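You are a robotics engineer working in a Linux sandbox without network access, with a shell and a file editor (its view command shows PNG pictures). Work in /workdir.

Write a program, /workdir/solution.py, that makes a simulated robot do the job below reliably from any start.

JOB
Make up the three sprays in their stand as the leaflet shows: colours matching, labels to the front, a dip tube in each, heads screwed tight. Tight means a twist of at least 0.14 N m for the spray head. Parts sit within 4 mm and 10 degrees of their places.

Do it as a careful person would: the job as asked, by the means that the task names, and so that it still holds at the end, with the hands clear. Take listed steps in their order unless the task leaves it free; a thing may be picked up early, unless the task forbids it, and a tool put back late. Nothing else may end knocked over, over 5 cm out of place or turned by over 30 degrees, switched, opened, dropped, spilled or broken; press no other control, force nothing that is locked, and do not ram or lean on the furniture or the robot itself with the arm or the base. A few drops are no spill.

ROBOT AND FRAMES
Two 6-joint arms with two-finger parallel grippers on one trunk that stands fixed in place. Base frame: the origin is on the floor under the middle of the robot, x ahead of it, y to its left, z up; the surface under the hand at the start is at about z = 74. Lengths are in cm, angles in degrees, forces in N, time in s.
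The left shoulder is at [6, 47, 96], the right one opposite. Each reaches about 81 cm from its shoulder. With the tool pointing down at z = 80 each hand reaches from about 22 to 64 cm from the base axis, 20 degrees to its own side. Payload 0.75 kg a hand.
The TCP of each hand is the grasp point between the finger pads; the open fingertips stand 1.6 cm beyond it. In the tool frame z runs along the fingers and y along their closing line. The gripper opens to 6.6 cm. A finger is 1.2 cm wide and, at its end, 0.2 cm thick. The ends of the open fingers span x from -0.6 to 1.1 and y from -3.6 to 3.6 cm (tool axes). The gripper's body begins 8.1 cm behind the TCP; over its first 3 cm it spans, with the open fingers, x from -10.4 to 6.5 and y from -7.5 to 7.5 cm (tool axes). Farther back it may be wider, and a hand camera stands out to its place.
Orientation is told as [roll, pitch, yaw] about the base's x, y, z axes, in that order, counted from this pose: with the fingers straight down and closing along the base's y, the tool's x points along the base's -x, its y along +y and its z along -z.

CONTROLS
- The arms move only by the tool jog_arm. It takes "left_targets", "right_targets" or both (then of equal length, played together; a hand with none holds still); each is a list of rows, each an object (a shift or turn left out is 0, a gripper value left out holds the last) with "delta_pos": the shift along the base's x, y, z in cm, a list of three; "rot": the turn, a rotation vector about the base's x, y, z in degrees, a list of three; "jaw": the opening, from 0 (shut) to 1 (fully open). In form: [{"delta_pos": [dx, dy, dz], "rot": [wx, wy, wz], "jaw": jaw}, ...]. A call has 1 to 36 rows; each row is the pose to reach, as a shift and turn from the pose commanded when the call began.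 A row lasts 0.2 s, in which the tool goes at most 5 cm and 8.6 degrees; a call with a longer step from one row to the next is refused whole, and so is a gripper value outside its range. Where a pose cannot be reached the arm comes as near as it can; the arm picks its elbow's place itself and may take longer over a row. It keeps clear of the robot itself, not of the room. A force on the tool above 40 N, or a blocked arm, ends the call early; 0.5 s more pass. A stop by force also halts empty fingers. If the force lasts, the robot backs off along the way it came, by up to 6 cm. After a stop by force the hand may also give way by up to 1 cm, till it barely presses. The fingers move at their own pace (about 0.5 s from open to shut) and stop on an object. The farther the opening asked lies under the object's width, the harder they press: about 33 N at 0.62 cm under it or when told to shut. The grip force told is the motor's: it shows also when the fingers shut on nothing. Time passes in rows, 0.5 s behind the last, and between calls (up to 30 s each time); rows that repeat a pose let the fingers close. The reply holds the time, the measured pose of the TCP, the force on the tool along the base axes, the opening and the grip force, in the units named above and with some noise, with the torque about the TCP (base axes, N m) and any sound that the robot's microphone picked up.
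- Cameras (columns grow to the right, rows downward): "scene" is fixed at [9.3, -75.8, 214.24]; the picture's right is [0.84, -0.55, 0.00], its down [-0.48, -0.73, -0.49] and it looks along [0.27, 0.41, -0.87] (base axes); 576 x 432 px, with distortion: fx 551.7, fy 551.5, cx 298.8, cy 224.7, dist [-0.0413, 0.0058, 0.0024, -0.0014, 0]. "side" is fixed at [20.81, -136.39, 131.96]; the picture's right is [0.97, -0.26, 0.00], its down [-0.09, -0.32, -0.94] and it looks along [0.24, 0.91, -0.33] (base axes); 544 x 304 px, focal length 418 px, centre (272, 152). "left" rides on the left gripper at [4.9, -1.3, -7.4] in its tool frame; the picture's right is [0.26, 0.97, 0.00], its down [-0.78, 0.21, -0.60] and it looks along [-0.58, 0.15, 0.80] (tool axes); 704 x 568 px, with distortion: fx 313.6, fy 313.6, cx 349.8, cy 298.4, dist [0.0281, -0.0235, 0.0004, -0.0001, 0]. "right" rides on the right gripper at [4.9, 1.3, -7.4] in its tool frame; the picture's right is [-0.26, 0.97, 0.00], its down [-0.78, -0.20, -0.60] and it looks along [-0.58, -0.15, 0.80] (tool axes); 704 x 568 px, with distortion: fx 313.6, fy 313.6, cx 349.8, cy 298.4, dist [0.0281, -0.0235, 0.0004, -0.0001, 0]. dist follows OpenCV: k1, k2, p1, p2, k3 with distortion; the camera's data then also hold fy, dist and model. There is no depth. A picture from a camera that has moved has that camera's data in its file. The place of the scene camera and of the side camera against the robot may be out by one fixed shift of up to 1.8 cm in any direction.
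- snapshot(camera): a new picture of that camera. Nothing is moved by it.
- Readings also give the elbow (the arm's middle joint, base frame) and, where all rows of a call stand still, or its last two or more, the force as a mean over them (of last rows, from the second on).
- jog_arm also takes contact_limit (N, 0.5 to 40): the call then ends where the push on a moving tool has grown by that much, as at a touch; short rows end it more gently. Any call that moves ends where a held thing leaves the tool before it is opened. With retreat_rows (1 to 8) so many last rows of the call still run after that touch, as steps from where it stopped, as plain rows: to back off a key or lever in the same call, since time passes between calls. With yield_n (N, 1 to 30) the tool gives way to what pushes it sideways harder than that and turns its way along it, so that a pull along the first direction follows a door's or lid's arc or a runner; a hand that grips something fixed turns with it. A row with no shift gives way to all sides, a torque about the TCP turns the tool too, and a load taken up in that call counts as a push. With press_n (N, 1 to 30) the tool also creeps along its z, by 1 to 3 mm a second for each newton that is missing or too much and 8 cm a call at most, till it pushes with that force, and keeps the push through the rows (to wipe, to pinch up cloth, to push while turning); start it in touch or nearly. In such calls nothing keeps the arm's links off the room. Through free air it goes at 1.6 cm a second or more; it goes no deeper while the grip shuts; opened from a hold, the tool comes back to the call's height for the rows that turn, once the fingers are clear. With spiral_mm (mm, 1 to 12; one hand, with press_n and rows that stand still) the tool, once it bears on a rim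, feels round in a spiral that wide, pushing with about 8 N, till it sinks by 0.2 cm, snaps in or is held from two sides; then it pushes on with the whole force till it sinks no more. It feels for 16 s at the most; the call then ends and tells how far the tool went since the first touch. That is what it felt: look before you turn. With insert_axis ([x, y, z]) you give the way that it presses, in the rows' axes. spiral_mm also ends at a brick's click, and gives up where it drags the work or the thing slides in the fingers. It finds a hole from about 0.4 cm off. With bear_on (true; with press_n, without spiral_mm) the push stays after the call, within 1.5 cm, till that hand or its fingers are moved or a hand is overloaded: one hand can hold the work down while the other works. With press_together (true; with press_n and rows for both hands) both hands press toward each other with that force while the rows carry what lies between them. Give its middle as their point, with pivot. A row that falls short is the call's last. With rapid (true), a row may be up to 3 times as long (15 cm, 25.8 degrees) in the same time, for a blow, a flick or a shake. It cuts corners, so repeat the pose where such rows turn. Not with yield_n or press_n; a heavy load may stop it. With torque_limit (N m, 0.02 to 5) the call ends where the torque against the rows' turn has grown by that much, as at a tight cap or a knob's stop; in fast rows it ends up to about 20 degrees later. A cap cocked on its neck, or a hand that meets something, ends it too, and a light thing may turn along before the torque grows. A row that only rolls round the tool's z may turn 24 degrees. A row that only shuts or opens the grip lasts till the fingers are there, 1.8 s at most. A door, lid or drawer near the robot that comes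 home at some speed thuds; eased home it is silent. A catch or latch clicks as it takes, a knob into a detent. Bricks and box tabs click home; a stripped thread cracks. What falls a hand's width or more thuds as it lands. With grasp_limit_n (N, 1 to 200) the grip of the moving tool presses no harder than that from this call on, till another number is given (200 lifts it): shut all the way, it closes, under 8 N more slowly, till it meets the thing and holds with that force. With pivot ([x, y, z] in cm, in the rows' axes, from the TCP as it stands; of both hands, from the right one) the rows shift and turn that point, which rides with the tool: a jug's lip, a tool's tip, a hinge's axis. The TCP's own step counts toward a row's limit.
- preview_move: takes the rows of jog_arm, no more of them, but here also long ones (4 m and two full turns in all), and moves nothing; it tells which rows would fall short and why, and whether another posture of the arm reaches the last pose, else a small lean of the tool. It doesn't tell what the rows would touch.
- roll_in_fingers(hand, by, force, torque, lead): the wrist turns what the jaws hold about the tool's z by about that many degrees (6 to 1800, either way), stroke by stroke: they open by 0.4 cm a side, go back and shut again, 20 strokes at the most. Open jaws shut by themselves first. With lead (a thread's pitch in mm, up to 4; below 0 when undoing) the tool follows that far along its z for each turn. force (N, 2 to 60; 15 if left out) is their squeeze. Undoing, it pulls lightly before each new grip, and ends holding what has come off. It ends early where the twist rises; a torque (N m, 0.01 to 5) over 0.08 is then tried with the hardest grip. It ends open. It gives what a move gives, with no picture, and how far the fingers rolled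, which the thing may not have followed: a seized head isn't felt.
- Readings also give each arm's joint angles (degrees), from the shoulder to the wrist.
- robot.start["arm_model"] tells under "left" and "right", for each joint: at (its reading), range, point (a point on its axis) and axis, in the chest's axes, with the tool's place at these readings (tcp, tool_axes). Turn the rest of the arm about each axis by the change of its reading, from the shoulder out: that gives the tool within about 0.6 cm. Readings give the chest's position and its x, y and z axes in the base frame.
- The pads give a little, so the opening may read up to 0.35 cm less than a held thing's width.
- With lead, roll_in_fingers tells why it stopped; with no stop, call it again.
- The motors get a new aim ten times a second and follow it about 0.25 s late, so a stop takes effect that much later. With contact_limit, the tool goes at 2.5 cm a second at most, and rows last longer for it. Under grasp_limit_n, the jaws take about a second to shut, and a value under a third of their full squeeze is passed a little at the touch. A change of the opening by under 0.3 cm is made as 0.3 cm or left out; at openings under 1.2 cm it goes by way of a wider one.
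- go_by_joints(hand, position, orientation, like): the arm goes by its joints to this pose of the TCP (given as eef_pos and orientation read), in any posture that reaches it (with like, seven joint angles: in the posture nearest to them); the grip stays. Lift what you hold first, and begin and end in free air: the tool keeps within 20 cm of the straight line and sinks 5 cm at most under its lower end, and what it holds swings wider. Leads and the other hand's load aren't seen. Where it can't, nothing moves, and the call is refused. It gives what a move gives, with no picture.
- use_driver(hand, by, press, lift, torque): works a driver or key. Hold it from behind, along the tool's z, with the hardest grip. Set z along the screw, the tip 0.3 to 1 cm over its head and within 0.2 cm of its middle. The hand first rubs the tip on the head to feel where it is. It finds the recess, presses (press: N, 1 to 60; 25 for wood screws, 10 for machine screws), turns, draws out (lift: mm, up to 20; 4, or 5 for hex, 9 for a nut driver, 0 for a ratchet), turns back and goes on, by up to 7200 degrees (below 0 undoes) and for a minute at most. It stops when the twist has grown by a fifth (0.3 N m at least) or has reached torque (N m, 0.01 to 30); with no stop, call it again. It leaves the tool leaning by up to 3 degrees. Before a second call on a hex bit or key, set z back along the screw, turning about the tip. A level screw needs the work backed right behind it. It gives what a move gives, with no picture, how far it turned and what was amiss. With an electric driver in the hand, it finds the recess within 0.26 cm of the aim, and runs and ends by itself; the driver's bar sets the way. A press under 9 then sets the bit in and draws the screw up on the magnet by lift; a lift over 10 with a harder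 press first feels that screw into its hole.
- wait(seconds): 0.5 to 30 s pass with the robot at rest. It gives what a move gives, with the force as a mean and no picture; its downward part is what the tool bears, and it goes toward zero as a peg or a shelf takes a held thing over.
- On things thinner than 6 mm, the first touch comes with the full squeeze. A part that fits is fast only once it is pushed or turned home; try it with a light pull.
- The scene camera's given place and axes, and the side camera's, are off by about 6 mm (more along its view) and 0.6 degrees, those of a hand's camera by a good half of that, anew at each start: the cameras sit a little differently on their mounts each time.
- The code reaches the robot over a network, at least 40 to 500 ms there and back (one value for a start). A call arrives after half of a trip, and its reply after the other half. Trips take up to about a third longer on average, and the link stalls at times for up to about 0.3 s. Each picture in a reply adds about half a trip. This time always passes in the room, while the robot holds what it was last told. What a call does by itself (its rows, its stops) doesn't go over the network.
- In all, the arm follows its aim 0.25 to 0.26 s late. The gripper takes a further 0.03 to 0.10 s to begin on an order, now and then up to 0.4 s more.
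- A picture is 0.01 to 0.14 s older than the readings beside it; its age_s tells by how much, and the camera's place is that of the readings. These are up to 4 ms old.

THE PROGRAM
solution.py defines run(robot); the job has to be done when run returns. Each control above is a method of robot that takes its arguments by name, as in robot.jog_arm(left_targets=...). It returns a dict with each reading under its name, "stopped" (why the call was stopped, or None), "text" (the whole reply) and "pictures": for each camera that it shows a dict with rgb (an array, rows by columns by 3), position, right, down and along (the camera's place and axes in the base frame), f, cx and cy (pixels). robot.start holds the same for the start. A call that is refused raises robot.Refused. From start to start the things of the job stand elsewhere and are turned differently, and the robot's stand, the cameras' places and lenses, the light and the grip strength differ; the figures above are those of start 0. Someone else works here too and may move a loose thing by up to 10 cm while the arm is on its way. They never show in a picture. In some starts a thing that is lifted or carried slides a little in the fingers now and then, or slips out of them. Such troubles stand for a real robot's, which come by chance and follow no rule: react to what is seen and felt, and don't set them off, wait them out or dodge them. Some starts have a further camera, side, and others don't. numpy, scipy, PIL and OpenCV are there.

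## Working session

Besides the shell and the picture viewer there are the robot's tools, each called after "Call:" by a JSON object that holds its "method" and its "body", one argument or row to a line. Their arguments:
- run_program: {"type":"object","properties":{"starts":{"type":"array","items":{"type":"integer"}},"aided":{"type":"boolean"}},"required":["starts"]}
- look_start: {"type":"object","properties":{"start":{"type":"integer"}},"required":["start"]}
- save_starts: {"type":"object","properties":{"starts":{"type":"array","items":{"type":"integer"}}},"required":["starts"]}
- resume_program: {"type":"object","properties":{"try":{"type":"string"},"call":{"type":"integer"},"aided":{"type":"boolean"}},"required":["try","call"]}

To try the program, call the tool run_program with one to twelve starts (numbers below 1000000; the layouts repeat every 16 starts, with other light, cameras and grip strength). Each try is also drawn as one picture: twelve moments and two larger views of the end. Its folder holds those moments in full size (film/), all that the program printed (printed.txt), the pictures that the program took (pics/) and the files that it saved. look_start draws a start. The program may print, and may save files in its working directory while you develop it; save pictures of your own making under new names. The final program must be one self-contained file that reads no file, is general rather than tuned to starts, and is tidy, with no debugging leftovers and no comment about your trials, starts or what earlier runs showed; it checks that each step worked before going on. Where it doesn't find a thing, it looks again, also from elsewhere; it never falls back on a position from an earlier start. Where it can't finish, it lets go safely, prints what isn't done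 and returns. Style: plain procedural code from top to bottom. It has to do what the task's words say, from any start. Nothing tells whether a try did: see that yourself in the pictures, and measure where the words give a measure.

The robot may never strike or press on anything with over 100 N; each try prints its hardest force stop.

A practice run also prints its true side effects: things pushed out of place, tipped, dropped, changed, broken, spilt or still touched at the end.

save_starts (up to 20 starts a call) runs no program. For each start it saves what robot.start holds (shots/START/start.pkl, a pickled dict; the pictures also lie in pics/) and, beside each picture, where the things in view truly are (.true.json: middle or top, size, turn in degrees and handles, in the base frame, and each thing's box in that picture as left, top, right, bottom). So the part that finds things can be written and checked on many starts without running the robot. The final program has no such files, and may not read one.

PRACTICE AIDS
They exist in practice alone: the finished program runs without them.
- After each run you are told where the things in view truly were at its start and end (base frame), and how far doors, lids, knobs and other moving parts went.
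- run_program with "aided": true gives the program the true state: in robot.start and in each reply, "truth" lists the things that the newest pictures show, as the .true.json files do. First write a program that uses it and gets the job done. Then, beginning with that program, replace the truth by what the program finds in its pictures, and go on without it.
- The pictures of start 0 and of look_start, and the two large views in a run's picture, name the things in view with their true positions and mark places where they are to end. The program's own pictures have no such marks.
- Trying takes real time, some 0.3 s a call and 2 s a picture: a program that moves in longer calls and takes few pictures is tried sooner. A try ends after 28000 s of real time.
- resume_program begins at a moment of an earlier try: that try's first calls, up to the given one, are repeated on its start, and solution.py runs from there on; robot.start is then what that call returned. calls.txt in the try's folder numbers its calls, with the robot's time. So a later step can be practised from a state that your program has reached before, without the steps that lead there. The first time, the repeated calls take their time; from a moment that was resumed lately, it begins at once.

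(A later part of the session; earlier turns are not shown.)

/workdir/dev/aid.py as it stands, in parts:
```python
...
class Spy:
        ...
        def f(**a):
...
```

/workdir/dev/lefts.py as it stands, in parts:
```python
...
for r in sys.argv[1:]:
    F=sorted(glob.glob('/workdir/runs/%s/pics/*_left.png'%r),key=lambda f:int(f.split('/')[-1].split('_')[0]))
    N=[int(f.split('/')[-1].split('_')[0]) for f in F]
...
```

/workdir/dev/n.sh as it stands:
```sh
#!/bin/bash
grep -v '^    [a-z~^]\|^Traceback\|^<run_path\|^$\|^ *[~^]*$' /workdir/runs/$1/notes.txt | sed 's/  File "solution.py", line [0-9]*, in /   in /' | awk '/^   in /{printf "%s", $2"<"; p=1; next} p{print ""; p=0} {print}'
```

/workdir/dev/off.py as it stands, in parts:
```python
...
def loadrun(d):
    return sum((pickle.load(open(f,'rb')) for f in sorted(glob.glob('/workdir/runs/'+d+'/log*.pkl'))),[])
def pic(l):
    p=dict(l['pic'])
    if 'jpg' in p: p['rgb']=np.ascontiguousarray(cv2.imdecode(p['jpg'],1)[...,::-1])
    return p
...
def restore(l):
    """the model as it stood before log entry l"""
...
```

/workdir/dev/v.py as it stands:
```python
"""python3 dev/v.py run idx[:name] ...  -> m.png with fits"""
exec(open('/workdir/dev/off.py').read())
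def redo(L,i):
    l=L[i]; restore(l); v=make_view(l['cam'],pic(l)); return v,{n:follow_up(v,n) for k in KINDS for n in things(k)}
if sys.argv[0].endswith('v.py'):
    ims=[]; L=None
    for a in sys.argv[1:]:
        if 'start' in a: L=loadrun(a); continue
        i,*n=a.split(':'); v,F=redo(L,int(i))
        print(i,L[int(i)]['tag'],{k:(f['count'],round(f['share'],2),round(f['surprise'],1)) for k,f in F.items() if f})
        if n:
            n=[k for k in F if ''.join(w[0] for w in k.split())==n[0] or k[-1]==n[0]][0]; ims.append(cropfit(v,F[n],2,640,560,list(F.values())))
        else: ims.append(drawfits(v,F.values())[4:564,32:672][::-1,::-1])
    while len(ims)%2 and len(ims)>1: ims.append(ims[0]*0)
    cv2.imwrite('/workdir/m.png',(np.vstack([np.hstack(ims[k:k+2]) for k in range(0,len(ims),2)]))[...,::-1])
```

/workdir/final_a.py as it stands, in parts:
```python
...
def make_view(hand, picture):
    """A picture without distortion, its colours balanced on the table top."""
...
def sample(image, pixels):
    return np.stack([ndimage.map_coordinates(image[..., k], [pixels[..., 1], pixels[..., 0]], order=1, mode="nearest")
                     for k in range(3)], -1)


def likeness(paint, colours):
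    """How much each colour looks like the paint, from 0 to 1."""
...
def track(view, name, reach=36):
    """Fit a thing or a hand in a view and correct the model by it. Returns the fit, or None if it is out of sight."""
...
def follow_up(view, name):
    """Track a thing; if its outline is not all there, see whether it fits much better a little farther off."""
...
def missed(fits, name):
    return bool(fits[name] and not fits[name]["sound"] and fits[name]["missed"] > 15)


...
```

View /workdir/m.png

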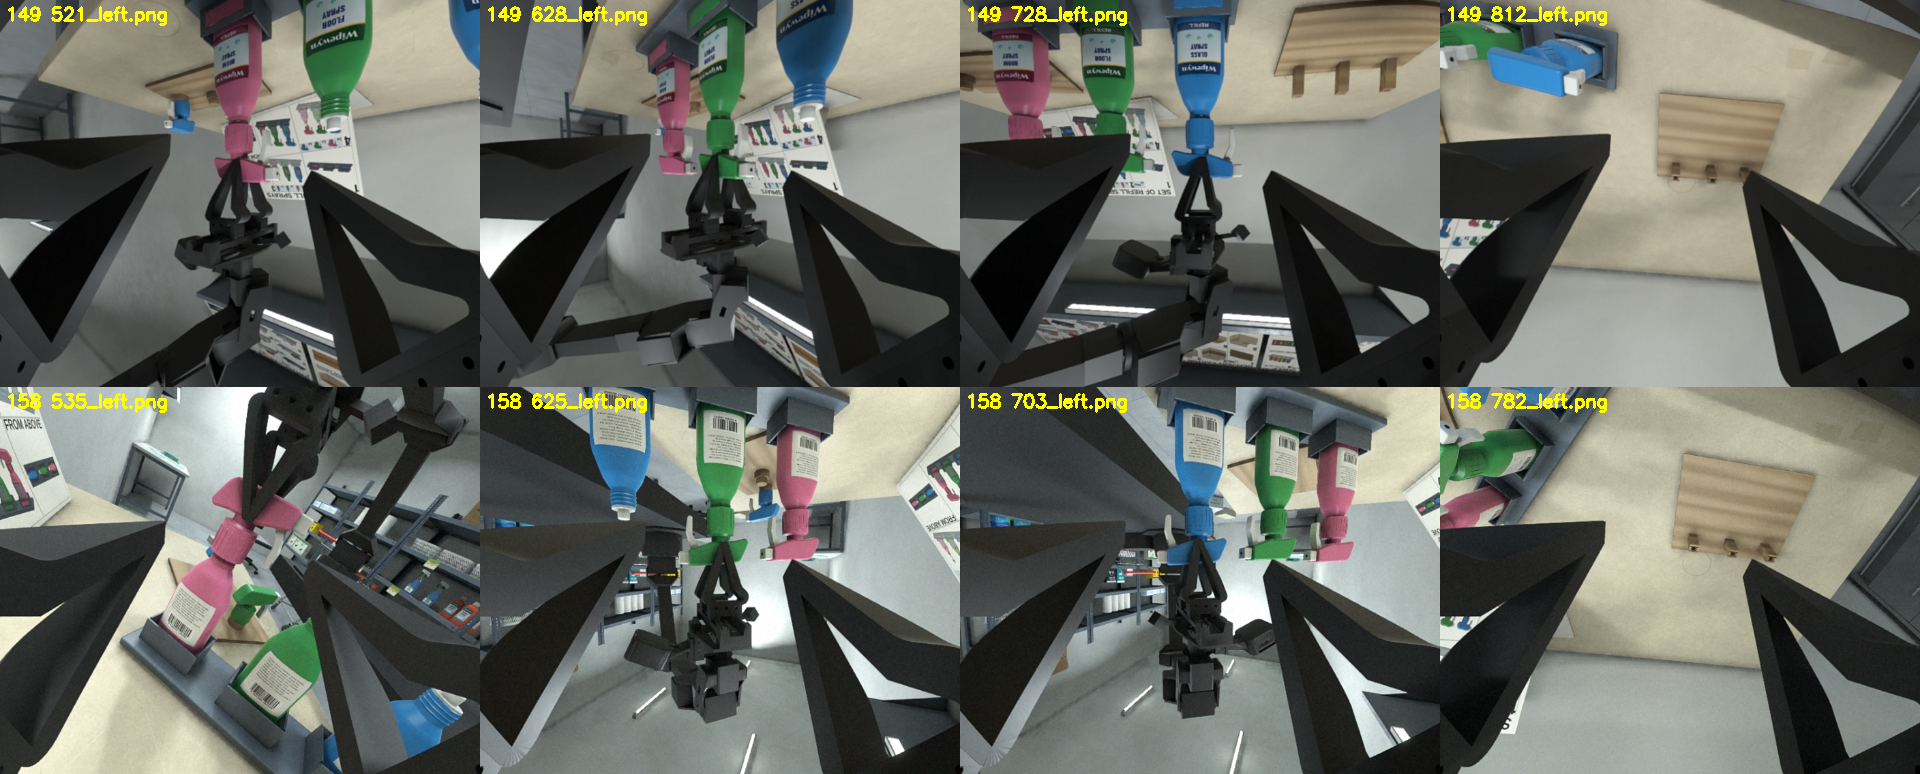

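```bash
cd /workdir && dev/n.sh 025_start142 | sed -n '/STAGED dip/,$p' | grep -v 'lowered\|stroke\|is_in_line\|aim<lower\| place<place:\|tighten' | cut -c1-200 | head -120
```

```text
c248 t415 TROUBLE STAGED dip tube 3 at [42.08  7.08]
work<next_step<carry<place<
    STAGED.append(name); stage(hand,name)
stage<
c275 t456 TROUBLE the dip tube 3 is not to be seen
work<next_step<
c302 t510 TROUBLE the dip tube 3 is not to be seen
work<next_step<
c329 t565 placed dip tube 3 surveyed [39.87  8.9  75.26] lean 86
        true [42.9, 6.4, 74.8] y-126.0 t86 z[72.6, 76.9] | est-true [0.63 0.19 0.1 ] y4.2 t85.7
c329 t565 carry dip tube 2 left tube to blue bottle [0. 0.] cost 8.2 tilt -15
   #91 c333 l aim<grasp<pick: s(47 0.72 0.3) pb(41 0.76 0.3) dt1(37 1.00 0.3) dt2(77 0.97 0.8) dt3(43 0.79 0.1)
   #92 c337 l aim<grasp<pick: s(35 0.77 0.6) pb(42 0.76 0.1) dt1(29 1.00 0.6) dt2(95 0.94 0.5) dt3(47 0.76 0.2)
   #93 c343 l pick: s(83 0.58 0.2) dt2(141 0.49 0.6) dt3(53 0.92 0.3)
   #94 c346 l lower<place<place: s(113 0.87 0.7) bb(29 0.98 0.8) gb(32 1.00 0.5) pb(23 1.00 0.3) ph(16 1.00 0.3) dt2(140 0.99 0.7) dt3(87 0.87 0.1)
        true [25.3, -3.4, 93.0] y97.0 t0 z[85.8, 100.2] | est-true [0.35 0.21 0.05] y178.2 t0.1
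        true [25.3, -3.5, 83.5] y97.0 t1 z[76.3, 90.7] | est-true [0.42 0.16 0.02] y178.1 t0.8
c375 t636 placed dip tube 2 [-0.06 -0.07 -0.24  0.    0.07  0.  ]
        true [25.3, -3.4, 83.4] y97.0 t0 z[76.2, 90.6] | est-true [ 0.36  0.2  -0.03] y178.1 t0.2
c375 t636 carry dip tube 2 right tube to pink bottle [0. 0.] cost 1.0 tilt 8
   #104 c380 r aim<grasp<pick: s(186 0.84 0.9) bb(39 0.87 0.9) gb(46 1.00 0.9) pb(48 1.00 0.4) bh(9 0.96 0.2) gh(47 1.00 0.3) ph(28 0.99 0.4) dt2(42 1.00 1.2) dt3(27 0.74 0.3)
   #105 c385 r aim<grasp<pick: s(173 0.78 0.6) bb(37 0.98 0.7) gb(62 1.00 0.4) pb(56 1.00 0.4) gh(50 0.99 0.1) ph(23 0.96 0.1) dt2(52 0.98 0.6) dt3(28 0.63 0.1)
   #106 c388 r aim<grasp<pick: s(170 0.77 1.2) bb(40 0.90 0.6) gb(64 1.00 0.8) pb(58 1.00 0.3) gh(51 0.98 0.8) ph(26 0.92 0.2) dt2(52 0.98 0.8) dt3(28 0.60 0.2)
   #107 c394 r pick: s(98 0.79 0.3) bb(15 1.00 0.1) gb(11 1.00 0.1) pb(16 1.00 0.1) dt2(79 0.99 0.2) dt3(55 0.91 0.1)
   #108 c397 r lower<place<place: s(90 0.99 0.6) pb(16 0.96 0.2) bh(34 0.99 1.1) gh(13 1.00 0.1) ph(40 0.99 0.7) dt2(78 0.99 0.4) dt3(78 0.87 0.4)
        true [45.3, -13.0, 92.6] y-40.0 t0 z[85.4, 99.8] | est-true [ 0.44  0.38 -0.05] y178.4 t0.1
        true [45.6, -12.9, 83.3] y-40.0 t0 z[76.1, 90.5] | est-true [ 0.5   0.37 -0.  ] y178.2 t0.6
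c424 t710 placed dip tube 2 [-0.16  0.01 -0.18  0.03  0.05  0.  ]
        true [45.4, -13.0, 83.4] y-32.0 t0 z[76.2, 90.6] | est-true [ 0.41  0.32 -0.03] y170.3 t0.2
c424 t710 carry dip tube 1 left tube to blue bottle [0. 0.] cost 7.3 tilt -15
   #118 c428 l aim<grasp<pick: s(29 0.66 0.3) pb(22 0.57 0.1) dt1(71 0.96 0.6) dt2(13 1.00 0.4) dt3(33 0.75 0.1)
   #119 c433 l aim<grasp<pick: s(21 0.90 0.7) pb(24 0.54 0.3) dt1(97 0.90 0.6) dt2(13 1.00 0.2) dt3(36 0.71 0.1)
   #120 c438 l aim<grasp<pick: s(21 0.86 0.2) pb(24 0.56 0.2) dt1(92 0.92 0.4) dt2(14 1.00 0.1) dt3(35 0.73 0.1)
   #121 c443 l aim<grasp<pick: s(22 0.73 0.4) pb(24 0.54 0.1) dt1(93 0.89 0.7) dt3(34 0.74 0.3)
   #122 c448 l aim<grasp<pick: s(22 0.91 0.3) pb(24 0.54 0.1) dt1(95 0.89 0.5) dt2(16 0.97 0.3) dt3(38 0.73 0.1)
   #123 c457 l pick: s(41 0.51 0.3) dt1(136 0.17 0.3) dt3(39 0.69 0.1)
   #124 c460 l lower<place<place: s(111 0.87 0.6) bb(29 0.98 0.9) gb(34 0.98 0.4) pb(15 0.97 0.6) dt1(134 0.99 2.7) dt3(90 0.91 0.3)
        true [25.4, -3.4, 92.7] y94.0 t0 z[85.4, 99.9] | est-true [ 0.44  0.23 -0.02] y2.1 t0.5
        true [25.2, -3.5, 83.2] y93.0 t1 z[76.0, 90.5] | est-true [0.52 0.11 0.07] y2.7 t0.8
c478 t783 placed dip tube 1 [ 0.08 -0.08 -0.01 -0.11 -0.09  0.  ]
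        true [25.3, -3.4, 83.4] y82.0 t0 z[76.2, 90.6] | est-true [ 0.42  0.12 -0.03] y13.7 t0.1
c478 t783 carry dip tube 1 right tube to green bottle [0. 0.] cost 0.3 tilt -8
   #130 c482 r aim<grasp<pick: s(262 0.87 1.2) bb(55 0.88 0.5) gb(68 0.99 0.3) pb(17 1.00 0.3) dt1(47 0.97 1.2) dt3(49 0.93 0.7)
   #131 c487 r aim<grasp<pick: s(267 0.88 0.8) bb(67 0.90 0.2) gb(77 0.99 0.4) dt1(52 0.97 0.3) dt3(46 0.91 0.5)
   #132 c492 r aim<grasp<pick: s(285 0.89 0.5) bb(67 0.90 0.5) gb(76 0.98 0.5) dt1(54 0.98 0.4) dt3(47 0.94 0.4)
   #133 c495 r aim<grasp<pick: s(279 0.88 1.2) bb(67 0.91 0.7) gb(77 0.99 0.3) dt1(53 0.99 0.5) dt3(49 0.91 0.2)
   #134 c501 r pick: s(240 0.79 0.6) bb(36 0.98 0.2) gb(33 0.97 0.1) pb(28 0.92 0.2) dt1(116 0.98 1.5) dt2(27 1.00 0.1) dt3(47 0.82 0.1)
   #135 c504 r lower<place<place: s(154 0.66 0.3) gb(27 0.94 0.3) pb(20 0.86 0.1) bh(29 0.95 0.4) gh(95 0.99 0.2) ph(100 0.97 0.3) dt1(118 0.81 0.6) dt2(23 1.00 0.1) dt3(87 0.90 0.4)
        true [35.3, -8.3, 92.8] y33.0 t0 z[85.5, 100.0] | est-true [ 0.5   0.37 -0.07] y15.5 t0.1
        true [35.4, -8.2, 83.2] y33.0 t0 z[76.0, 90.4] | est-true [0.52 0.38 0.02] y15.5 t0.3
c522 t842 placed dip tube 1 [ 0.06  0.03  0.21  0.03 -0.04 -0.  ]
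        true [35.3, -8.2, 83.4] y35.0 t0 z[76.2, 90.6] | est-true [ 0.5   0.35 -0.05] y13.5 t0.1
c522 t842 carry dip tube 3 left tube to blue bottle [0. 0.] cost 16.3 tilt 30
   #141 c526 l aim<grasp<pick: s(117 0.15 0.3) dt3(44 0.31 1.6)
c526 t853 TROUBLE the dip tube 3 is not where it was
work<next_step<carry<pick<grasp<aim<
c554 t894 placed dip tube 3 surveyed [39.79  8.93 75.25] lean 86
        true [42.9, 6.4, 74.8] y-126.0 t86 z[72.6, 76.9] | est-true [0.54 0.21 0.1 ] y4.1 t85.7
c554 t894 carry dip tube 3 left tube to blue bottle [0. 0.] cost 17.0 tilt 30
   #150 c558 l aim<grasp<pick: s(116 0.17 0.3) dt3(40 0.47 1.6)
c558 t906 TROUBLE the dip tube 3 is not where it was
work<next_step<carry<pick<grasp<aim<
c586 t949 placed dip tube 3 surveyed [39.79  8.92 75.26] lean 86
        true [42.9, 6.4, 74.8] y-126.0 t86 z[72.6, 76.9] | est-true [0.54 0.2  0.1 ] y4.1 t85.7
c586 t949 carry dip tube 3 left tube to blue bottle [0. 0.] cost 17.1 tilt 30
   #159 c590 l aim<grasp<pick: s(82 0.17 0.5) dt3(51 0.25 1.2)
c590 t961 TROUBLE the dip tube 3 is not where it was
work<next_step<carry<pick<grasp<aim<
c593 t966 TROUBLE GIVEN UP dip tube 3
NoneType: None
c618 t1001 carry pink head right head to pink bottle [0. 0.] cost 2.4 tilt 0
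   #168 c621 r aim<grasp<pick: s(37 0.00 0.0) bh(189 0.93 0.6) gh(135 1.00 0.5) ph(152 0.97 0.7)
   #169 c624 r aim<grasp<pick: bh(114 0.88 0.6) gh(79 0.96 0.4) ph(201 0.88 0.8)
   #170 c628 r pick: s(65 0.18 0.2) bh(195 0.94 0.6) gh(127 1.00 0.3) ph(190 0.88 1.8)
c633 t1028 TROUBLE STAGED pink head at [46.75 -0.64]
work<next_step<carry<place<
    STAGED.append(name); stage(hand,name)
stage<
c661 t1070 TROUBLE the pink head is not to be seen
work<next_step<
c688 t1114 placed pink head surveyed [45.21  0.79 75.56] lean 98
        true [44.9, -0.3, 75.6] y83.0 t98 z[73.4, 77.9] | est-true [0.35 0.33 0.  ] y0.3 t97.6
c688 t1114 carry green head right head to green bottle [0. 0.] cost 0.6 tilt 0
   #187 c691 r aim<grasp<pick: s(137 0.49 0.6) bh(51 0.87 0.1) gh(146 0.99 0.4)
   #188 c694 r aim<grasp<pick: s(127 0.40 0.4) gh(187 0.95 0.8)
   #189 c698 r pick: s(146 0.63 0.7) bh(48 0.87 0.2) gh(167 0.94 2.2)
c704 t1155 TROUBLE STAGED green head at [ 30.04 -16.07]
work<next_step<carry<place<
    STAGED.append(name); stage(hand,name)
stage<
c731 t1196 placed pink head surveyed [45.22  0.78 75.6 ] lean 98
        true [44.9, -0.3, 75.6] y83.0 t98 z[73.4, 77.9] | est-true [0.36 0.32 0.05] y0.2 t98.2
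c731 t1196 placed green head surveyed [ 30.79 -16.79  75.67] lean 98
        true [29.6, -17.4, 75.6] y26.0 t98 z[73.4, 77.9] | est-true [0.46 0.4  0.08] y0.4 t97.7
c731 t1196 carry green head right collar to None [ 50.5  -25.94] cost 35.3 tilt -60
   #198 c734 r aim<grasp<pick: s(148 0.49 1.1) gb(17 0.82 0.6) gh(161 0.91 0.5)
   #199 c739 r aim<grasp<pick: s(176 0.48 1.0) gh(184 0.89 1.4)
   #200 c742 r aim<grasp<pick: s(183 0.45 0.7) gh(184 0.88 0.8)
   #201 c745 r aim<grasp<pick: s(197 0.43 0.5) gh(186 0.85 0.7)
   #202 c748 r aim<grasp<pick: s(222 0.36 0.7) gh(187 0.86 0.9)
   #203 c753 r pick: s(238 0.52 0.7) gb(41 0.97 0.5) gh(157 0.65 2.1)
   #204 c756 r lower<place<place: gh(154 0.71 0.5)
        true [51.3, -29.7, 75.7] y29.0 t95 z[73.6, 77.7] | est-true [0.55 0.29 0.04] y0.7 t94.6
c772 t1255 placed green head [ 0.    1.88 -1.12 -0.34  0.34  0.11]
        true [50.9, -30.0, 75.6] y33.0 t98 z[73.4, 77.9] | est-true [0.51 0.37 0.13] y-1.0 t95.0
c772 t1255 carry green head right collar to green bottle [0. 0.] cost 35.5 tilt -60
   #210 c776 r aim<grasp<pick: bh(24 1.00 0.4) gh(154 0.83 0.8)
   #211 c781 r aim<grasp<pick: gh(187 0.69 4.2)
   #212 c786 r aim<grasp<pick: gh(187 0.09 1.4)
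   #213 c789 r aim<grasp<pick: gh(191 0.12 1.4)
   #214 c792 r aim<grasp<pick: bh(24 1.00 0.6) gh(160 0.87 0.7)
   #215 c795 r aim<grasp<pick: bh(30 1.00 0.4) gh(161 0.89 0.2)
   #216 c802 r pick: s(29 0.34 0.1) bh(27 0.93 0.6) gh(136 0.37 2.5)
   #217 c805 r lower<place<place: s(45 0.58 0.1) gb(82 0.96 0.9) pb(56 0.98 0.4) gh(135 0.31 2.9) ph(12 1.00 0.3) dt1(49 0.66 0.4) dt2(27 0.80 0.4)
        true [35.5, -9.1, 92.1] y111.0 t0 z[88.6, 95.6] | est-true [0.44 0.54 0.06] y0.8 t1.2
c838 t1334 placed green head [-0.17 -0.1   0.84  0.02  0.15 -0.01]
        true [35.6, -9.1, 92.1] y113.0 t0 z[88.6, 95.6] | est-true [0.2  0.44 0.  ] y-0.5 t0.2
c838 t1334 carry green head right head to green bottle [0. 0.] cost 0.3 tilt 0
   #229 c842 r aim<grasp<pick: s(130 0.91 0.3) bb(43 0.98 0.5) pb(12 0.92 0.1) bh(58 0.99 1.2) gh(115 0.98 1.9) ph(77 0.98 0.5)
   #230 c846 r aim<grasp<pick: s(127 0.93 1.3) bb(50 0.93 0.6) pb(14 1.00 0.2) bh(50 0.98 0.7) gh(155 0.89 1.3) ph(88 0.95 0.2)
```

```bash
cd /workdir && python3 dev/v.py 025_start142 141 159 187 201 2>&1 | cut -c1-200
```

```text
141 aim<grasp<pick {'stand': (117, np.float64(0.15), 0.3), 'dip tube 3': (44, np.float64(0.34), 1.2)}
159 aim<grasp<pick {'stand': (82, np.float64(0.18), 0.5), 'dip tube 3': (51, np.float64(0.31), 1.2)}
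187 aim<grasp<pick {'stand': (137, np.float64(0.49), 0.6), 'blue head': (51, np.float64(0.87), 0.1), 'green head': (146, np.float64(0.99), 0.4)}
201 aim<grasp<pick {'stand': (197, np.float64(0.43), 0.5), 'green head': (186, np.float64(0.85), 0.8)}
```

View /workdir/m.png

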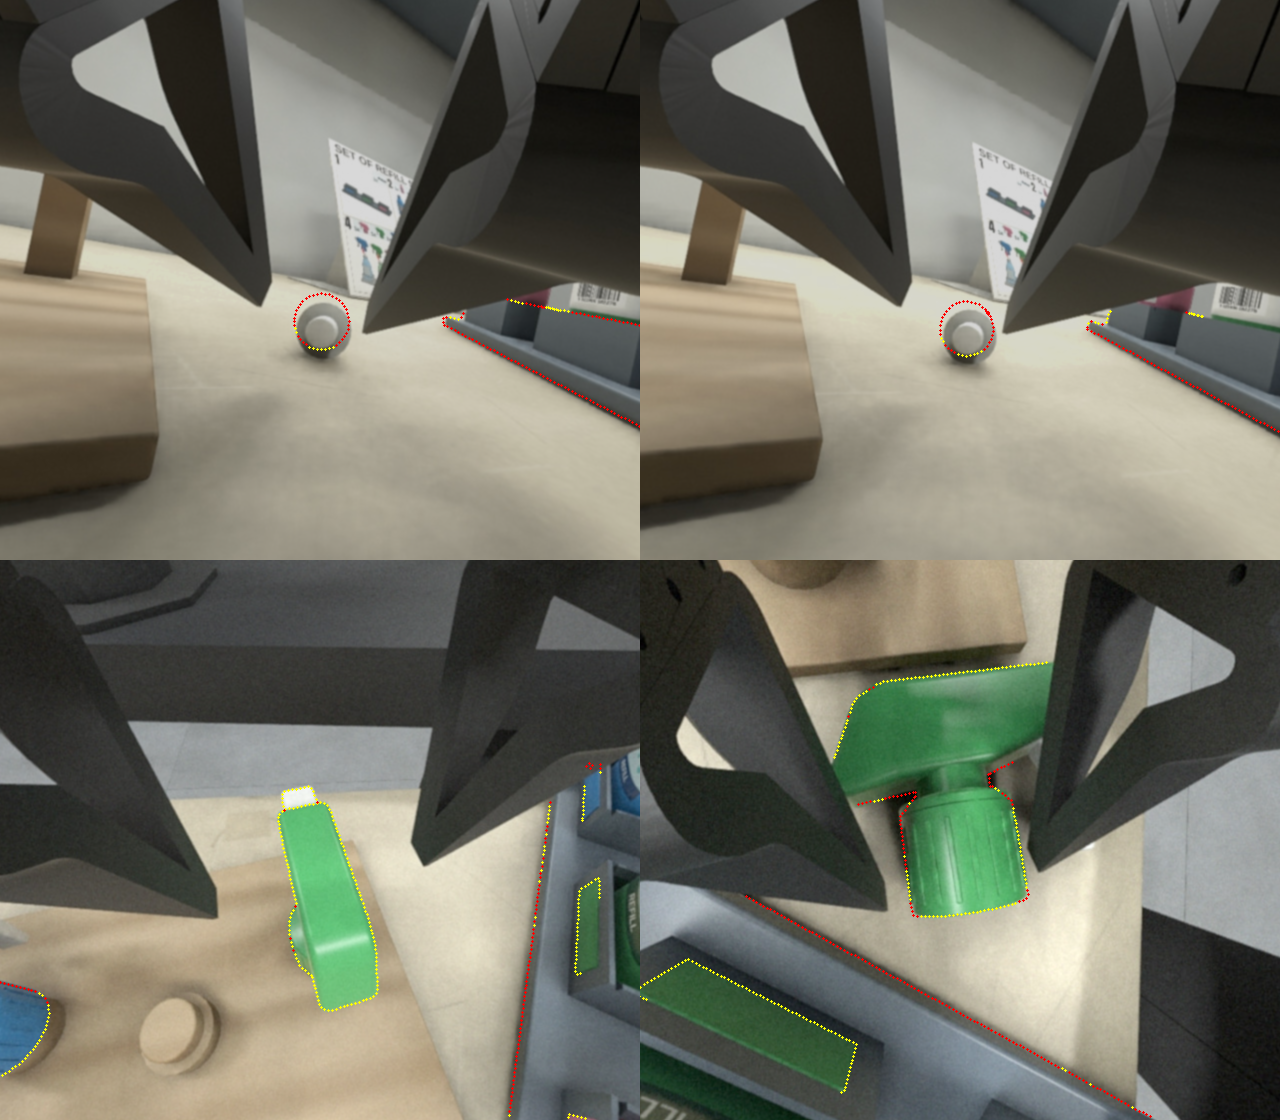

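```bash
cd /workdir && for r in runs/025_*; do n=$(grep -o 'STAGED dip tube .' $r/notes.txt | head -1 | cut -c8-); echo "== $r $n"; dev/n.sh $(basename $r) | sed -n '/STAGED dip/,/STAGED .* head/p' | grep -A1 "carry $n\|TROUBLE" | grep "carry $n\|TROUBLE\|aim<grasp" | sed 's/aim<grasp<pick:.*\(dt'${n: -1}'([^)]*)\).*/\1/' | cut -c1-120 | head -14 | tail -n +2; done; cat > dev/ss.py <<'E'
exec(open('/workdir/dev/off.py').read())
for r in sys.argv[1:]:
    L=loadrun(r); R=[]
    for i,l in enumerate(L[:-1]):
        if 'fits' not in l or 'stand' not in l['fits']: continue
        if l['fits']['stand'][1]>.55: R.append((i,1,1)); continue
        restore(l); view=make_view(l['cam'],pic(l)); f=follow_up(view,'stand')
        if f: R.append((i,f['share'],not missed({'s':f},'s'),'lower' in l['tag'] or 'pull' in l['tag']))
    print(r,len(R),'missed',sum(not x[2] for x in R),' '.join('%d(%.2f)'%x[:2] for x in R if not x[2] and x[3]),flush=True)
E
export OMP_NUM_THREADS=1; python3 dev/ss.py $(cd runs; ls -d 024_* 023_start11[2-7]) > /tmp/a.txt & python3 dev/ss.py $(cd runs; ls -d 025_* 023_start11[89] 023_start12*) > /tmp/b.txt; wait; cat /tmp/a.txt /tmp/b.txt | cut -c1-250
```

```text
== runs/025_start136 dip tube 1
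c472 t662 carry dip tube 1 left tube to blue bottle [0. 0.] cost 37.5 tilt 75
   #128 c476 l dt1(135 0.95 1.2)
c532 t742 TROUBLE STAGED pink head at [ 33.86 -31.91]
== runs/025_start137 dip tube 2
c672 t1162 carry dip tube 2 left tube to pink bottle [0. 0.] cost 15.4 tilt 30
   #180 c676 l dt2(63 0.90 0.8)
c746 t1286 TROUBLE STAGED blue head at [ 47.1  -40.97]
== runs/025_start138 dip tube 1
c526 t694 carry dip tube 1 left tube to blue bottle [0. 0.] cost 19.0 tilt 45
   #138 c530 l dt1(85 0.94 0.5)
c591 t781 TROUBLE STAGED pink head at [ 30.21 -22.91]
== runs/025_start139 dip tube 3
c470 t707 carry dip tube 3 left tube to pink bottle [0. 0.] cost 19.5 tilt 45
   #125 c474 l dt3(98 0.96 1.2)
c552 t822 TROUBLE STAGED blue head at [ 35.44 -49.64]
== runs/025_start140 dip tube 2
c307 t545 TROUBLE the dip tube 2 is not to be seen
c470 t831 carry dip tube 2 left tube to blue bottle [0. 0.] cost 15.1 tilt 30
   #135 c474 l dt2(68 0.87 0.7)
c542 t954 TROUBLE STAGED pink head at [ 44.51 -55.07]
== runs/025_start141 dip tube 1
c489 t924 carry dip tube 1 left tube to blue bottle [0. 0.] cost 20.0 tilt -45
   #138 c493 l dt1(127 0.81 0.1)
c565 t1056 TROUBLE STAGED pink head at [ 45.73 -19.83]
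== runs/025_start142 dip tube 3
c275 t456 TROUBLE the dip tube 3 is not to be seen
c302 t510 TROUBLE the dip tube 3 is not to be seen
c522 t842 carry dip tube 3 left tube to blue bottle [0. 0.] cost 16.3 tilt 30
   #141 c526 l dt3(44 0.31 1.6)
c526 t853 TROUBLE the dip tube 3 is not where it was
c554 t894 carry dip tube 3 left tube to blue bottle [0. 0.] cost 17.0 tilt 30
   #150 c558 l dt3(40 0.47 1.6)
c558 t906 TROUBLE the dip tube 3 is not where it was
c586 t949 carry dip tube 3 left tube to blue bottle [0. 0.] cost 17.1 tilt 30
   #159 c590 l dt3(51 0.25 1.2)
c590 t961 TROUBLE the dip tube 3 is not where it was
c593 t966 TROUBLE GIVEN UP dip tube 3
c633 t1028 TROUBLE STAGED pink head at [46.75 -0.64]
== runs/025_start143 dip tube 3
c433 t562 carry dip tube 3 left tube to blue bottle [0. 0.] cost 19.3 tilt 45
   #122 c437 l dt3(89 0.75 0.7)
c495 t646 TROUBLE STAGED pink head at [ 47.29 -33.45]
== runs/025_start144 dip tube 3
c456 t682 carry dip tube 3 left tube to blue bottle [0. 0.] cost 14.7 tilt 30
   #124 c460 l dt3(60 0.67 0.8)
c523 t784 TROUBLE STAGED pink head at [ 28.07 -26.04]
== runs/025_start145 dip tube 2
c479 t718 carry dip tube 2 left tube to blue bottle [0. 0.] cost 17.1 tilt 30
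   #129 c483 l dt2(61 0.43 0.7)
c483 t730 TROUBLE the dip tube 2 is not where it was
c511 t768 carry dip tube 2 left tube to blue bottle [0. 0.] cost 17.2 tilt 30
   #138 c515 l dt2(62 0.77 0.7)
c518 t781 TROUBLE the dip tube 2 is not where it was
c546 t821 carry dip tube 2 left tube to blue bottle [0. 0.] cost 18.0 tilt 30
   #148 c550 l dt2(56 0.66 0.5)
c624 t932 TROUBLE STAGED pink head at [ 41.54 -12.16]
== runs/025_start146 dip tube 3
c463 t720 carry dip tube 3 right tube to blue bottle [0. 0.] cost 20.3 tilt 45
   #124 c467 r dt3(90 0.94 1.2)
c526 t821 TROUBLE STAGED pink head at [ 35.07 -37.3 ]
== runs/025_start148 dip tube 3
c416 t741 carry dip tube 3 left tube to pink bottle [0. 0.] cost 14.6 tilt 30
   #110 c419 l dt3(66 0.73 0.6)
c492 t855 TROUBLE STAGED blue head at [ 49.63 -10.97]
023_start112 142 missed 0 
023_start113 130 missed 0 
023_start114 149 missed 3 
023_start115 157 missed 7 16(0.37) 18(0.41) 20(0.39) 54(0.30) 56(0.26)
023_start116 115 missed 4 42(0.44) 44(0.46) 46(0.47) 48(0.42)
023_start117 183 missed 4 73(0.19) 75(0.23) 77(0.26) 79(0.24)
024_start124 138 missed 7 40(0.28) 42(0.31) 44(0.33) 52(0.38) 54(0.39) 56(0.37)
024_start125 147 missed 9 16(0.29) 18(0.29) 39(0.37) 41(0.40) 43(0.40) 50(0.47) 52(0.44) 54(0.42)
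024_start126 158 missed 10 28(0.29) 30(0.22) 32(0.20) 48(0.27) 50(0.32) 52(0.30) 54(0.30) 56(0.30)
024_start127 151 missed 10 9(0.47) 15(0.37) 17(0.39) 37(0.24) 39(0.22) 41(0.19) 48(0.33) 50(0.40) 52(0.41)
024_start128 157 missed 1 
024_start129 139 missed 1 
024_start130 139 missed 0 
024_start131 155 missed 2 
024_start132 158 missed 4 43(0.50) 45(0.53) 47(0.53) 49(0.51)
024_start133 170 missed 4 8(0.00) 62(0.07) 64(0.07) 66(0.07)
024_start134 155 missed 4 51(0.29) 53(0.28) 55(0.29) 57(0.28)
024_start135 145 missed 4 24(0.37) 26(0.33) 28(0.27)
023_start118 168 missed 3 58(0.32) 60(0.35) 62(0.36)
023_start119 147 missed 0 
023_start120 169 missed 0 
023_start121 221 missed 18 19(0.34) 21(0.33) 34(0.08) 36(0.09) 38(0.04) 99(0.51)
023_start122 180 missed 6 44(0.46) 46(0.44) 48(0.44) 50(0.44) 52(0.42) 84(0.48)
023_start123 149 missed 1 69(0.45)
025_start136 138 missed 5 11(0.00) 69(0.54) 71(0.53) 73(0.47)
025_start137 197 missed 20 18(0.34) 20(0.34) 29(0.30) 31(0.28) 33(0.13) 35(0.00) 61(0.54) 79(0.54)
025_start138 172 missed 12 46(0.49) 48(0.46) 50(0.46) 78(0.52) 80(0.52) 82(0.51)
025_start139 160 missed 9 12(0.40)
025_start140 164 missed 20 40(0.24) 42(0.22) 44(0.24) 46(0.26) 48(0.25) 56(0.22) 58(0.21) 60(0.21) 62(0.22) 69(0.40) 71(0.46) 73(0.46)
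025_start141 191 missed 15 8(0.00) 78(0.54) 229(0.19) 231(0.20)
025_start142 147 missed 25 9(0.50) 29(0.48) 31(0.43) 33(0.43) 35(0.41) 37(0.40) 207(0.50) 223(0.49)
025_start143 180 missed 10 11(0.53) 17(0.50) 19(0.45) 41(0.22) 43(0.20) 45(0.23) 64(0.55) 70(0.53)
025_start144 125 missed 8 
025_start145 190 missed 23 8(0.00) 25(0.52) 65(0.34) 67(0.37) 69(0.38) 71(0.38) 230(0.43) 231(0.27) 232(0.47) 233(0.32) 234(0.34)
025_start146 155 missed 3 
025_start148 165 missed 21 36(0.41) 38(0.43) 40(0.37) 145(0.32) 147(0.27) 148(0.08) 193(0.50)
```

```bash
cd /workdir && python3 dev/v.py 024_start124 40 024_start126 30 024_start127 39 024_start133 64 025_start140 44 025_start141 8 2>&1 | cut -c1-120
```

```text
40 aim<lower<place {'stand': (308, np.float64(0.28), 0.3), 'green bottle': (133, np.float64(0.84), 0.5), 'pink bottle': 
30 aim<lower<place {'stand': (155, np.float64(0.22), 0.7), 'pink bottle': (96, np.float64(0.83), 1.7), 'blue head': (11,
39 aim<lower<place {'stand': (220, np.float64(0.22), 0.6), 'blue bottle': (61, np.float64(0.79), 0.2), 'green bottle': (
64 aim<lower<place {'stand': (71, np.float64(0.07), 0.9), 'blue bottle': (38, np.float64(0.85), 0.6)}
44 aim<lower<place<place {'stand': (167, np.float64(0.24), 0.4), 'pink bottle': (88, np.float64(0.96), 0.8), 'green head
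8 aim<grasp<pull<draw_stand_closer {'stand': (317, np.float64(0.0), 0.0), 'green head': (26, np.float64(1.0), 0.8)}
```

View /workdir/m.png

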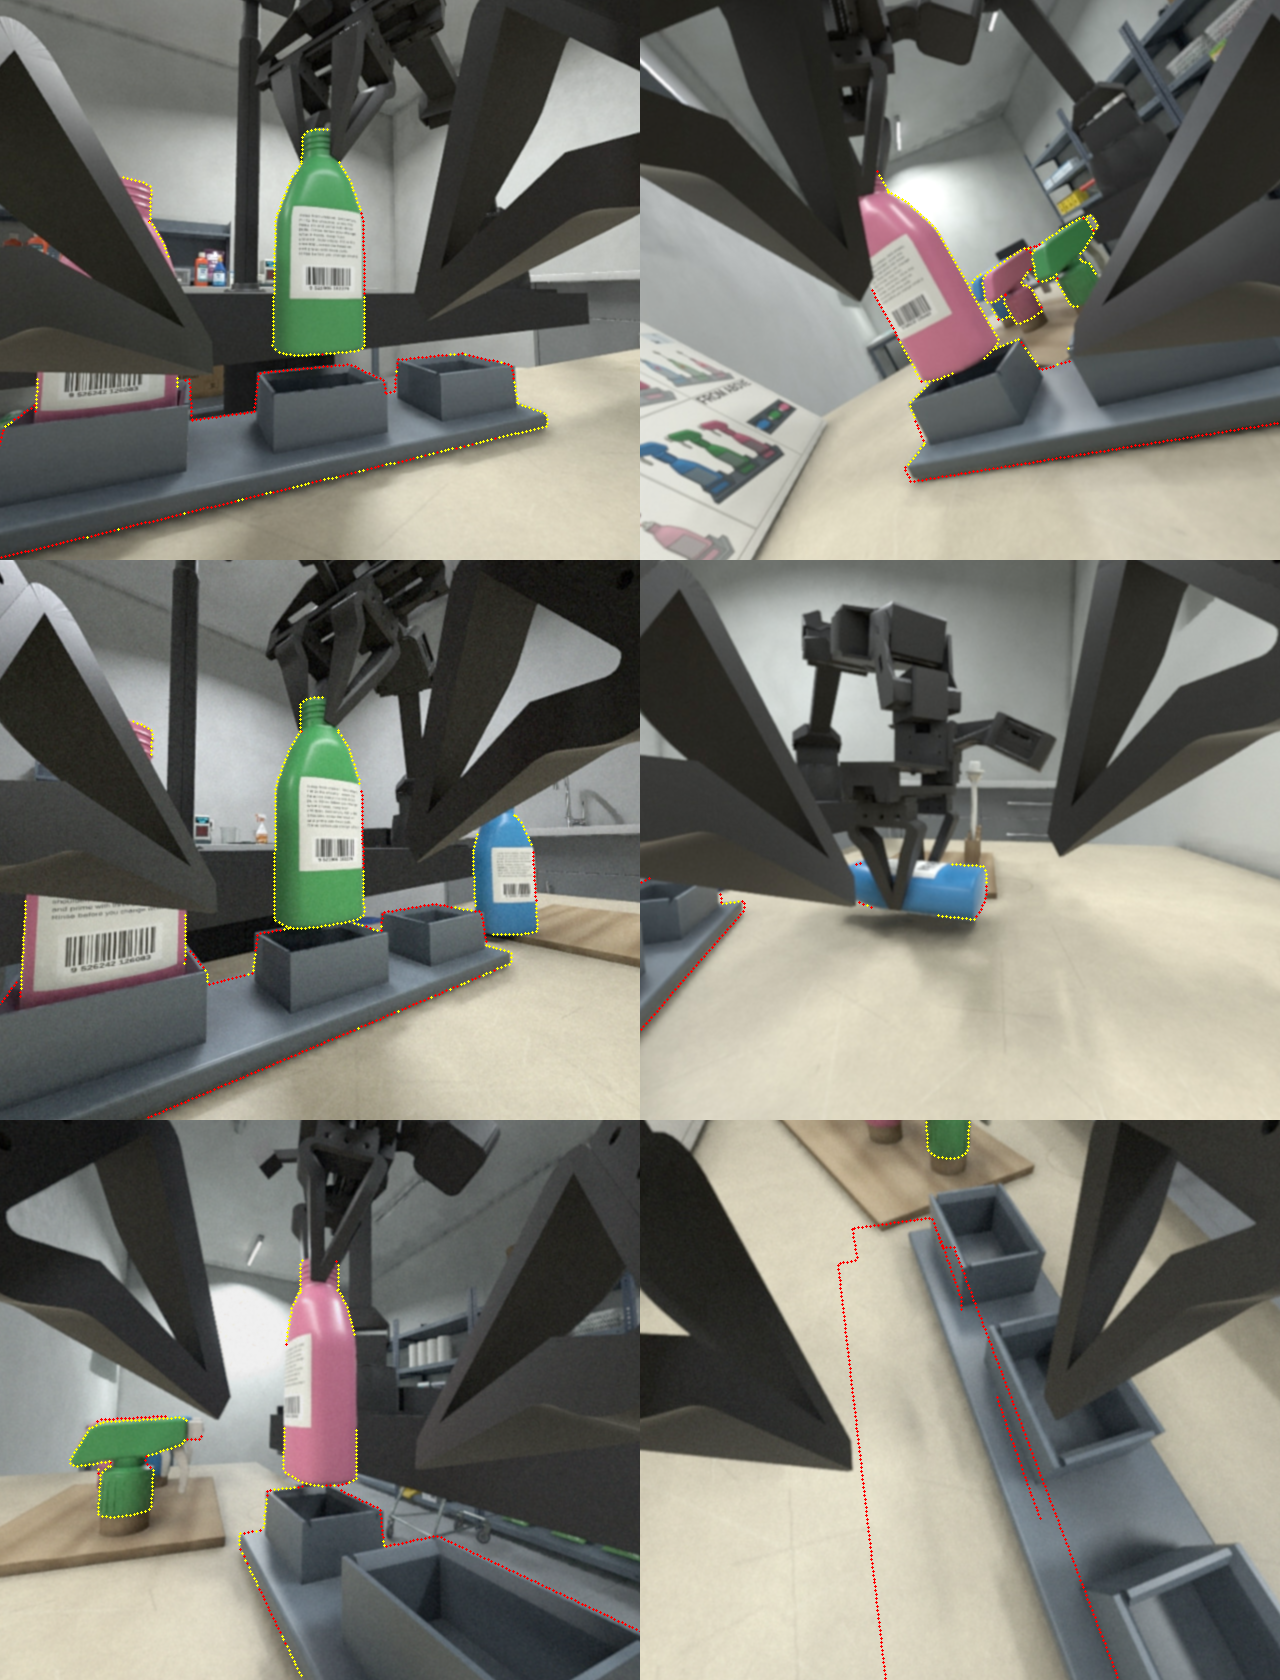

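```bash
cd /workdir && cat > /tmp/pf.py <<'E'
exec(open('/workdir/dev/off.py').read())
for r,i in (('024_start124',40),('024_start126',30),('024_start127',39),('025_start142',187),('025_start142',201),('025_start142',141),('025_start142',9),('025_start139',12)):
    l=loadrun(r)[i]; restore(l); v=make_view(l['cam'],pic(l)); f=track(v,'stand'); m=f['marks']
    C=sample(v['image'],m['pixel'][:,None]+np.array([-14,-10,-7,-5,-4,-3,-2,-1,0,1,2,3,4,6])[:,None]*m['normal'][:,None])
    k=~f['hits']&(m['part']==0)&(likeness('table or wood',C[:,-1])>.5)
    print(r,i,k.sum(),len(k)); 
    if k.any(): M=np.median(C[k],0); print('  red ',M[:,0].round()); print('  cool',((M[:,2]-M[:,0])/(M.max(1)+12)).round(2))
E
python3 /tmp/pf.py
```

```text
024_start124 40 43 308
  red  [61. 59. 57. 54. 53. 53. 50. 49. 50. 52. 55. 64. 73. 91.]
  cool [ 0.1   0.08  0.09  0.08  0.07  0.05 -0.   -0.05 -0.09 -0.12 -0.14 -0.15 -0.17 -0.15]
024_start126 30 112 155
  red  [ 59.  58.  55.  53.  52.  51.  46.  42.  42.  47.  58.  72.  89. 119.]
  cool [ 0.01  0.01 -0.   -0.03 -0.05 -0.08 -0.1  -0.15 -0.19 -0.19 -0.18 -0.17 -0.16 -0.16]
024_start127 39 98 220
  red  [ 68.  66.  63.  59.  57.  56.  57.  57.  62.  73.  85.  97. 104. 118.]
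  cool [ 0.08  0.08  0.07  0.06  0.01 -0.02 -0.08 -0.14 -0.18 -0.17 -0.17 -0.17 -0.17 -0.19]
025_start142 187 65 137
  red  [ 99.  98.  71.  73.  72.  73.  74.  74.  75.  76.  82.  91. 101. 124.]
  cool [ 0.14  0.12  0.03 -0.06 -0.06 -0.09 -0.11 -0.12 -0.14 -0.17 -0.17 -0.17 -0.17 -0.16]
025_start142 201 102 197
  red  [ 84.  65.  66.  66.  66.  67.  70.  71.  70.  70.  72.  79.  88. 111.]
  cool [ 0.13  0.01 -0.08 -0.07 -0.06 -0.08 -0.11 -0.1  -0.12 -0.16 -0.18 -0.18 -0.18 -0.16]
025_start142 141 65 117
  red  [ 71.  65.  63.  61.  59.  57.  55.  52.  48.  51.  63.  90. 120. 153.]
  cool [ 0.04  0.02  0.02  0.01 -0.   -0.04 -0.06 -0.09 -0.1  -0.13 -0.14 -0.15 -0.15 -0.16]
025_start142 9 6 280
  red  [ 87.  88.  86.  87.  90. 104. 133. 161. 172. 173. 173. 173. 173. 175.]
  cool [ 0.15  0.15  0.16  0.14  0.11  0.04 -0.05 -0.12 -0.15 -0.15 -0.16 -0.17 -0.17 -0.16]
025_start139 12 0 235
```

```bash
cd /workdir && ls runs/026_start156/pics | grep png | sort -n | tr '\n' ' ' | sed 's/_left.png/l/g; s/_right.png/r/g'; cat runs/026_start156/pics/$(ls runs/026_start156/pics | grep json | sort -n | sed -n 30p)
```

```text
000l 000r 000_scene.png 000_side.png 006l 010l 013l 017l 022r 026r 029r 033r 037r 044l 048l 051l 055l 060r 064r 067r 071r 075r 078r 081r 093r 098l 104l 108l 112l 115r 118l 122r 124l 130l 135r 138r 142r 146r 149l 151r 156l 158r 163l 165r 171r 176l 179l 183l 187l 190r 192l 196r 198l 204l 208r 213r 217r 220r 224l 226r 229l 231r 236l 238r 244r 248l 252l 257l 260l 263r 265l 269r 272l 277r 279l 284l 289l 294l 300l 303l 306l 310l 314l 318l 323l 328r 332r 338r 341r 344r 348r 352r 356r 361r 366l 371l 377l 380l 382l 386l 390l 394l 398l 403l 408r 413r 419r 422r 424r 427r 431r 436r 441r 445l 450l 453l 460l 463l 465l 468r 471r 474r 477r 480l 482l 485r 489r 492r 495r 498l 500l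 503r 506r 509r 512r 517l 520r 522l 525r 527l 531r 533l 537r 539l 544l 549r 553r 557r 560r 563l 565r 569l 571r 575l 578r 586r 591r 600r 605r 613r 616r 625r 628r 636r 639r 644r 648r 651r 655l 657r 662l 664r 668l 670r 678r 681r 690r 694r 702r 705r 714r 719r 727r 730r 735r 739r 742r 745l 748r 752l 754r 758l 760r 768r 772r 780r 784r 792r 795r 803r 807r 816r 821l 824l 827l 830l 834r 837r 840r 843r {"position": [53.09, -19.44, 85.61], "right": [-0.2524, -0.9652, -0.068], "down": [-0.1042, -0.0428, 0.9936], "along": [-0.962, 0.2579, -0.0897], "f": 313.6, "cx": 349.8, "cy": 298.4, "fy": 313.6, "dist": [0.0281, -0.0235, 0.0004, -0.0001, 0], "model": "radial", "age_s": 0.128}
```

View /workdir/runs/026_start156/film.png

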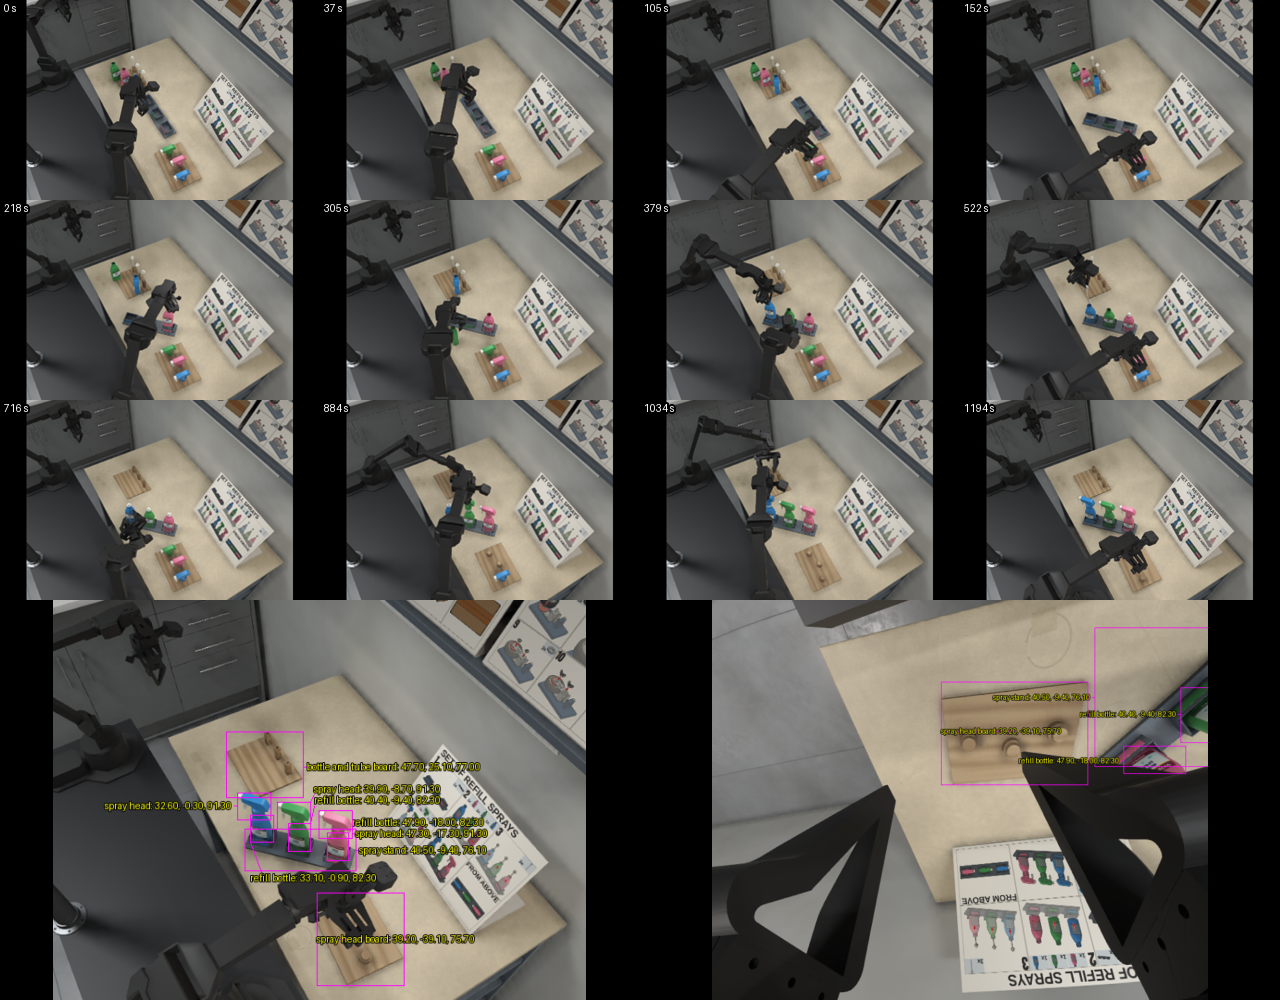

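```bash
cd /workdir && python3 - <<'E'
import cv2,numpy as np
I=[cv2.putText(np.ascontiguousarray(cv2.imread('runs/026_start156/pics/%s_left.png'%n)[::-1,::-1][:,60:660]),n,(5,20),0,.7,(0,255,255),2) for n in '453 460 480 498 517 522'.split()]
cv2.imwrite('m.png',np.vstack([np.hstack(I[:3]),np.hstack(I[3:])]))
E
```

```text
(no output)
```

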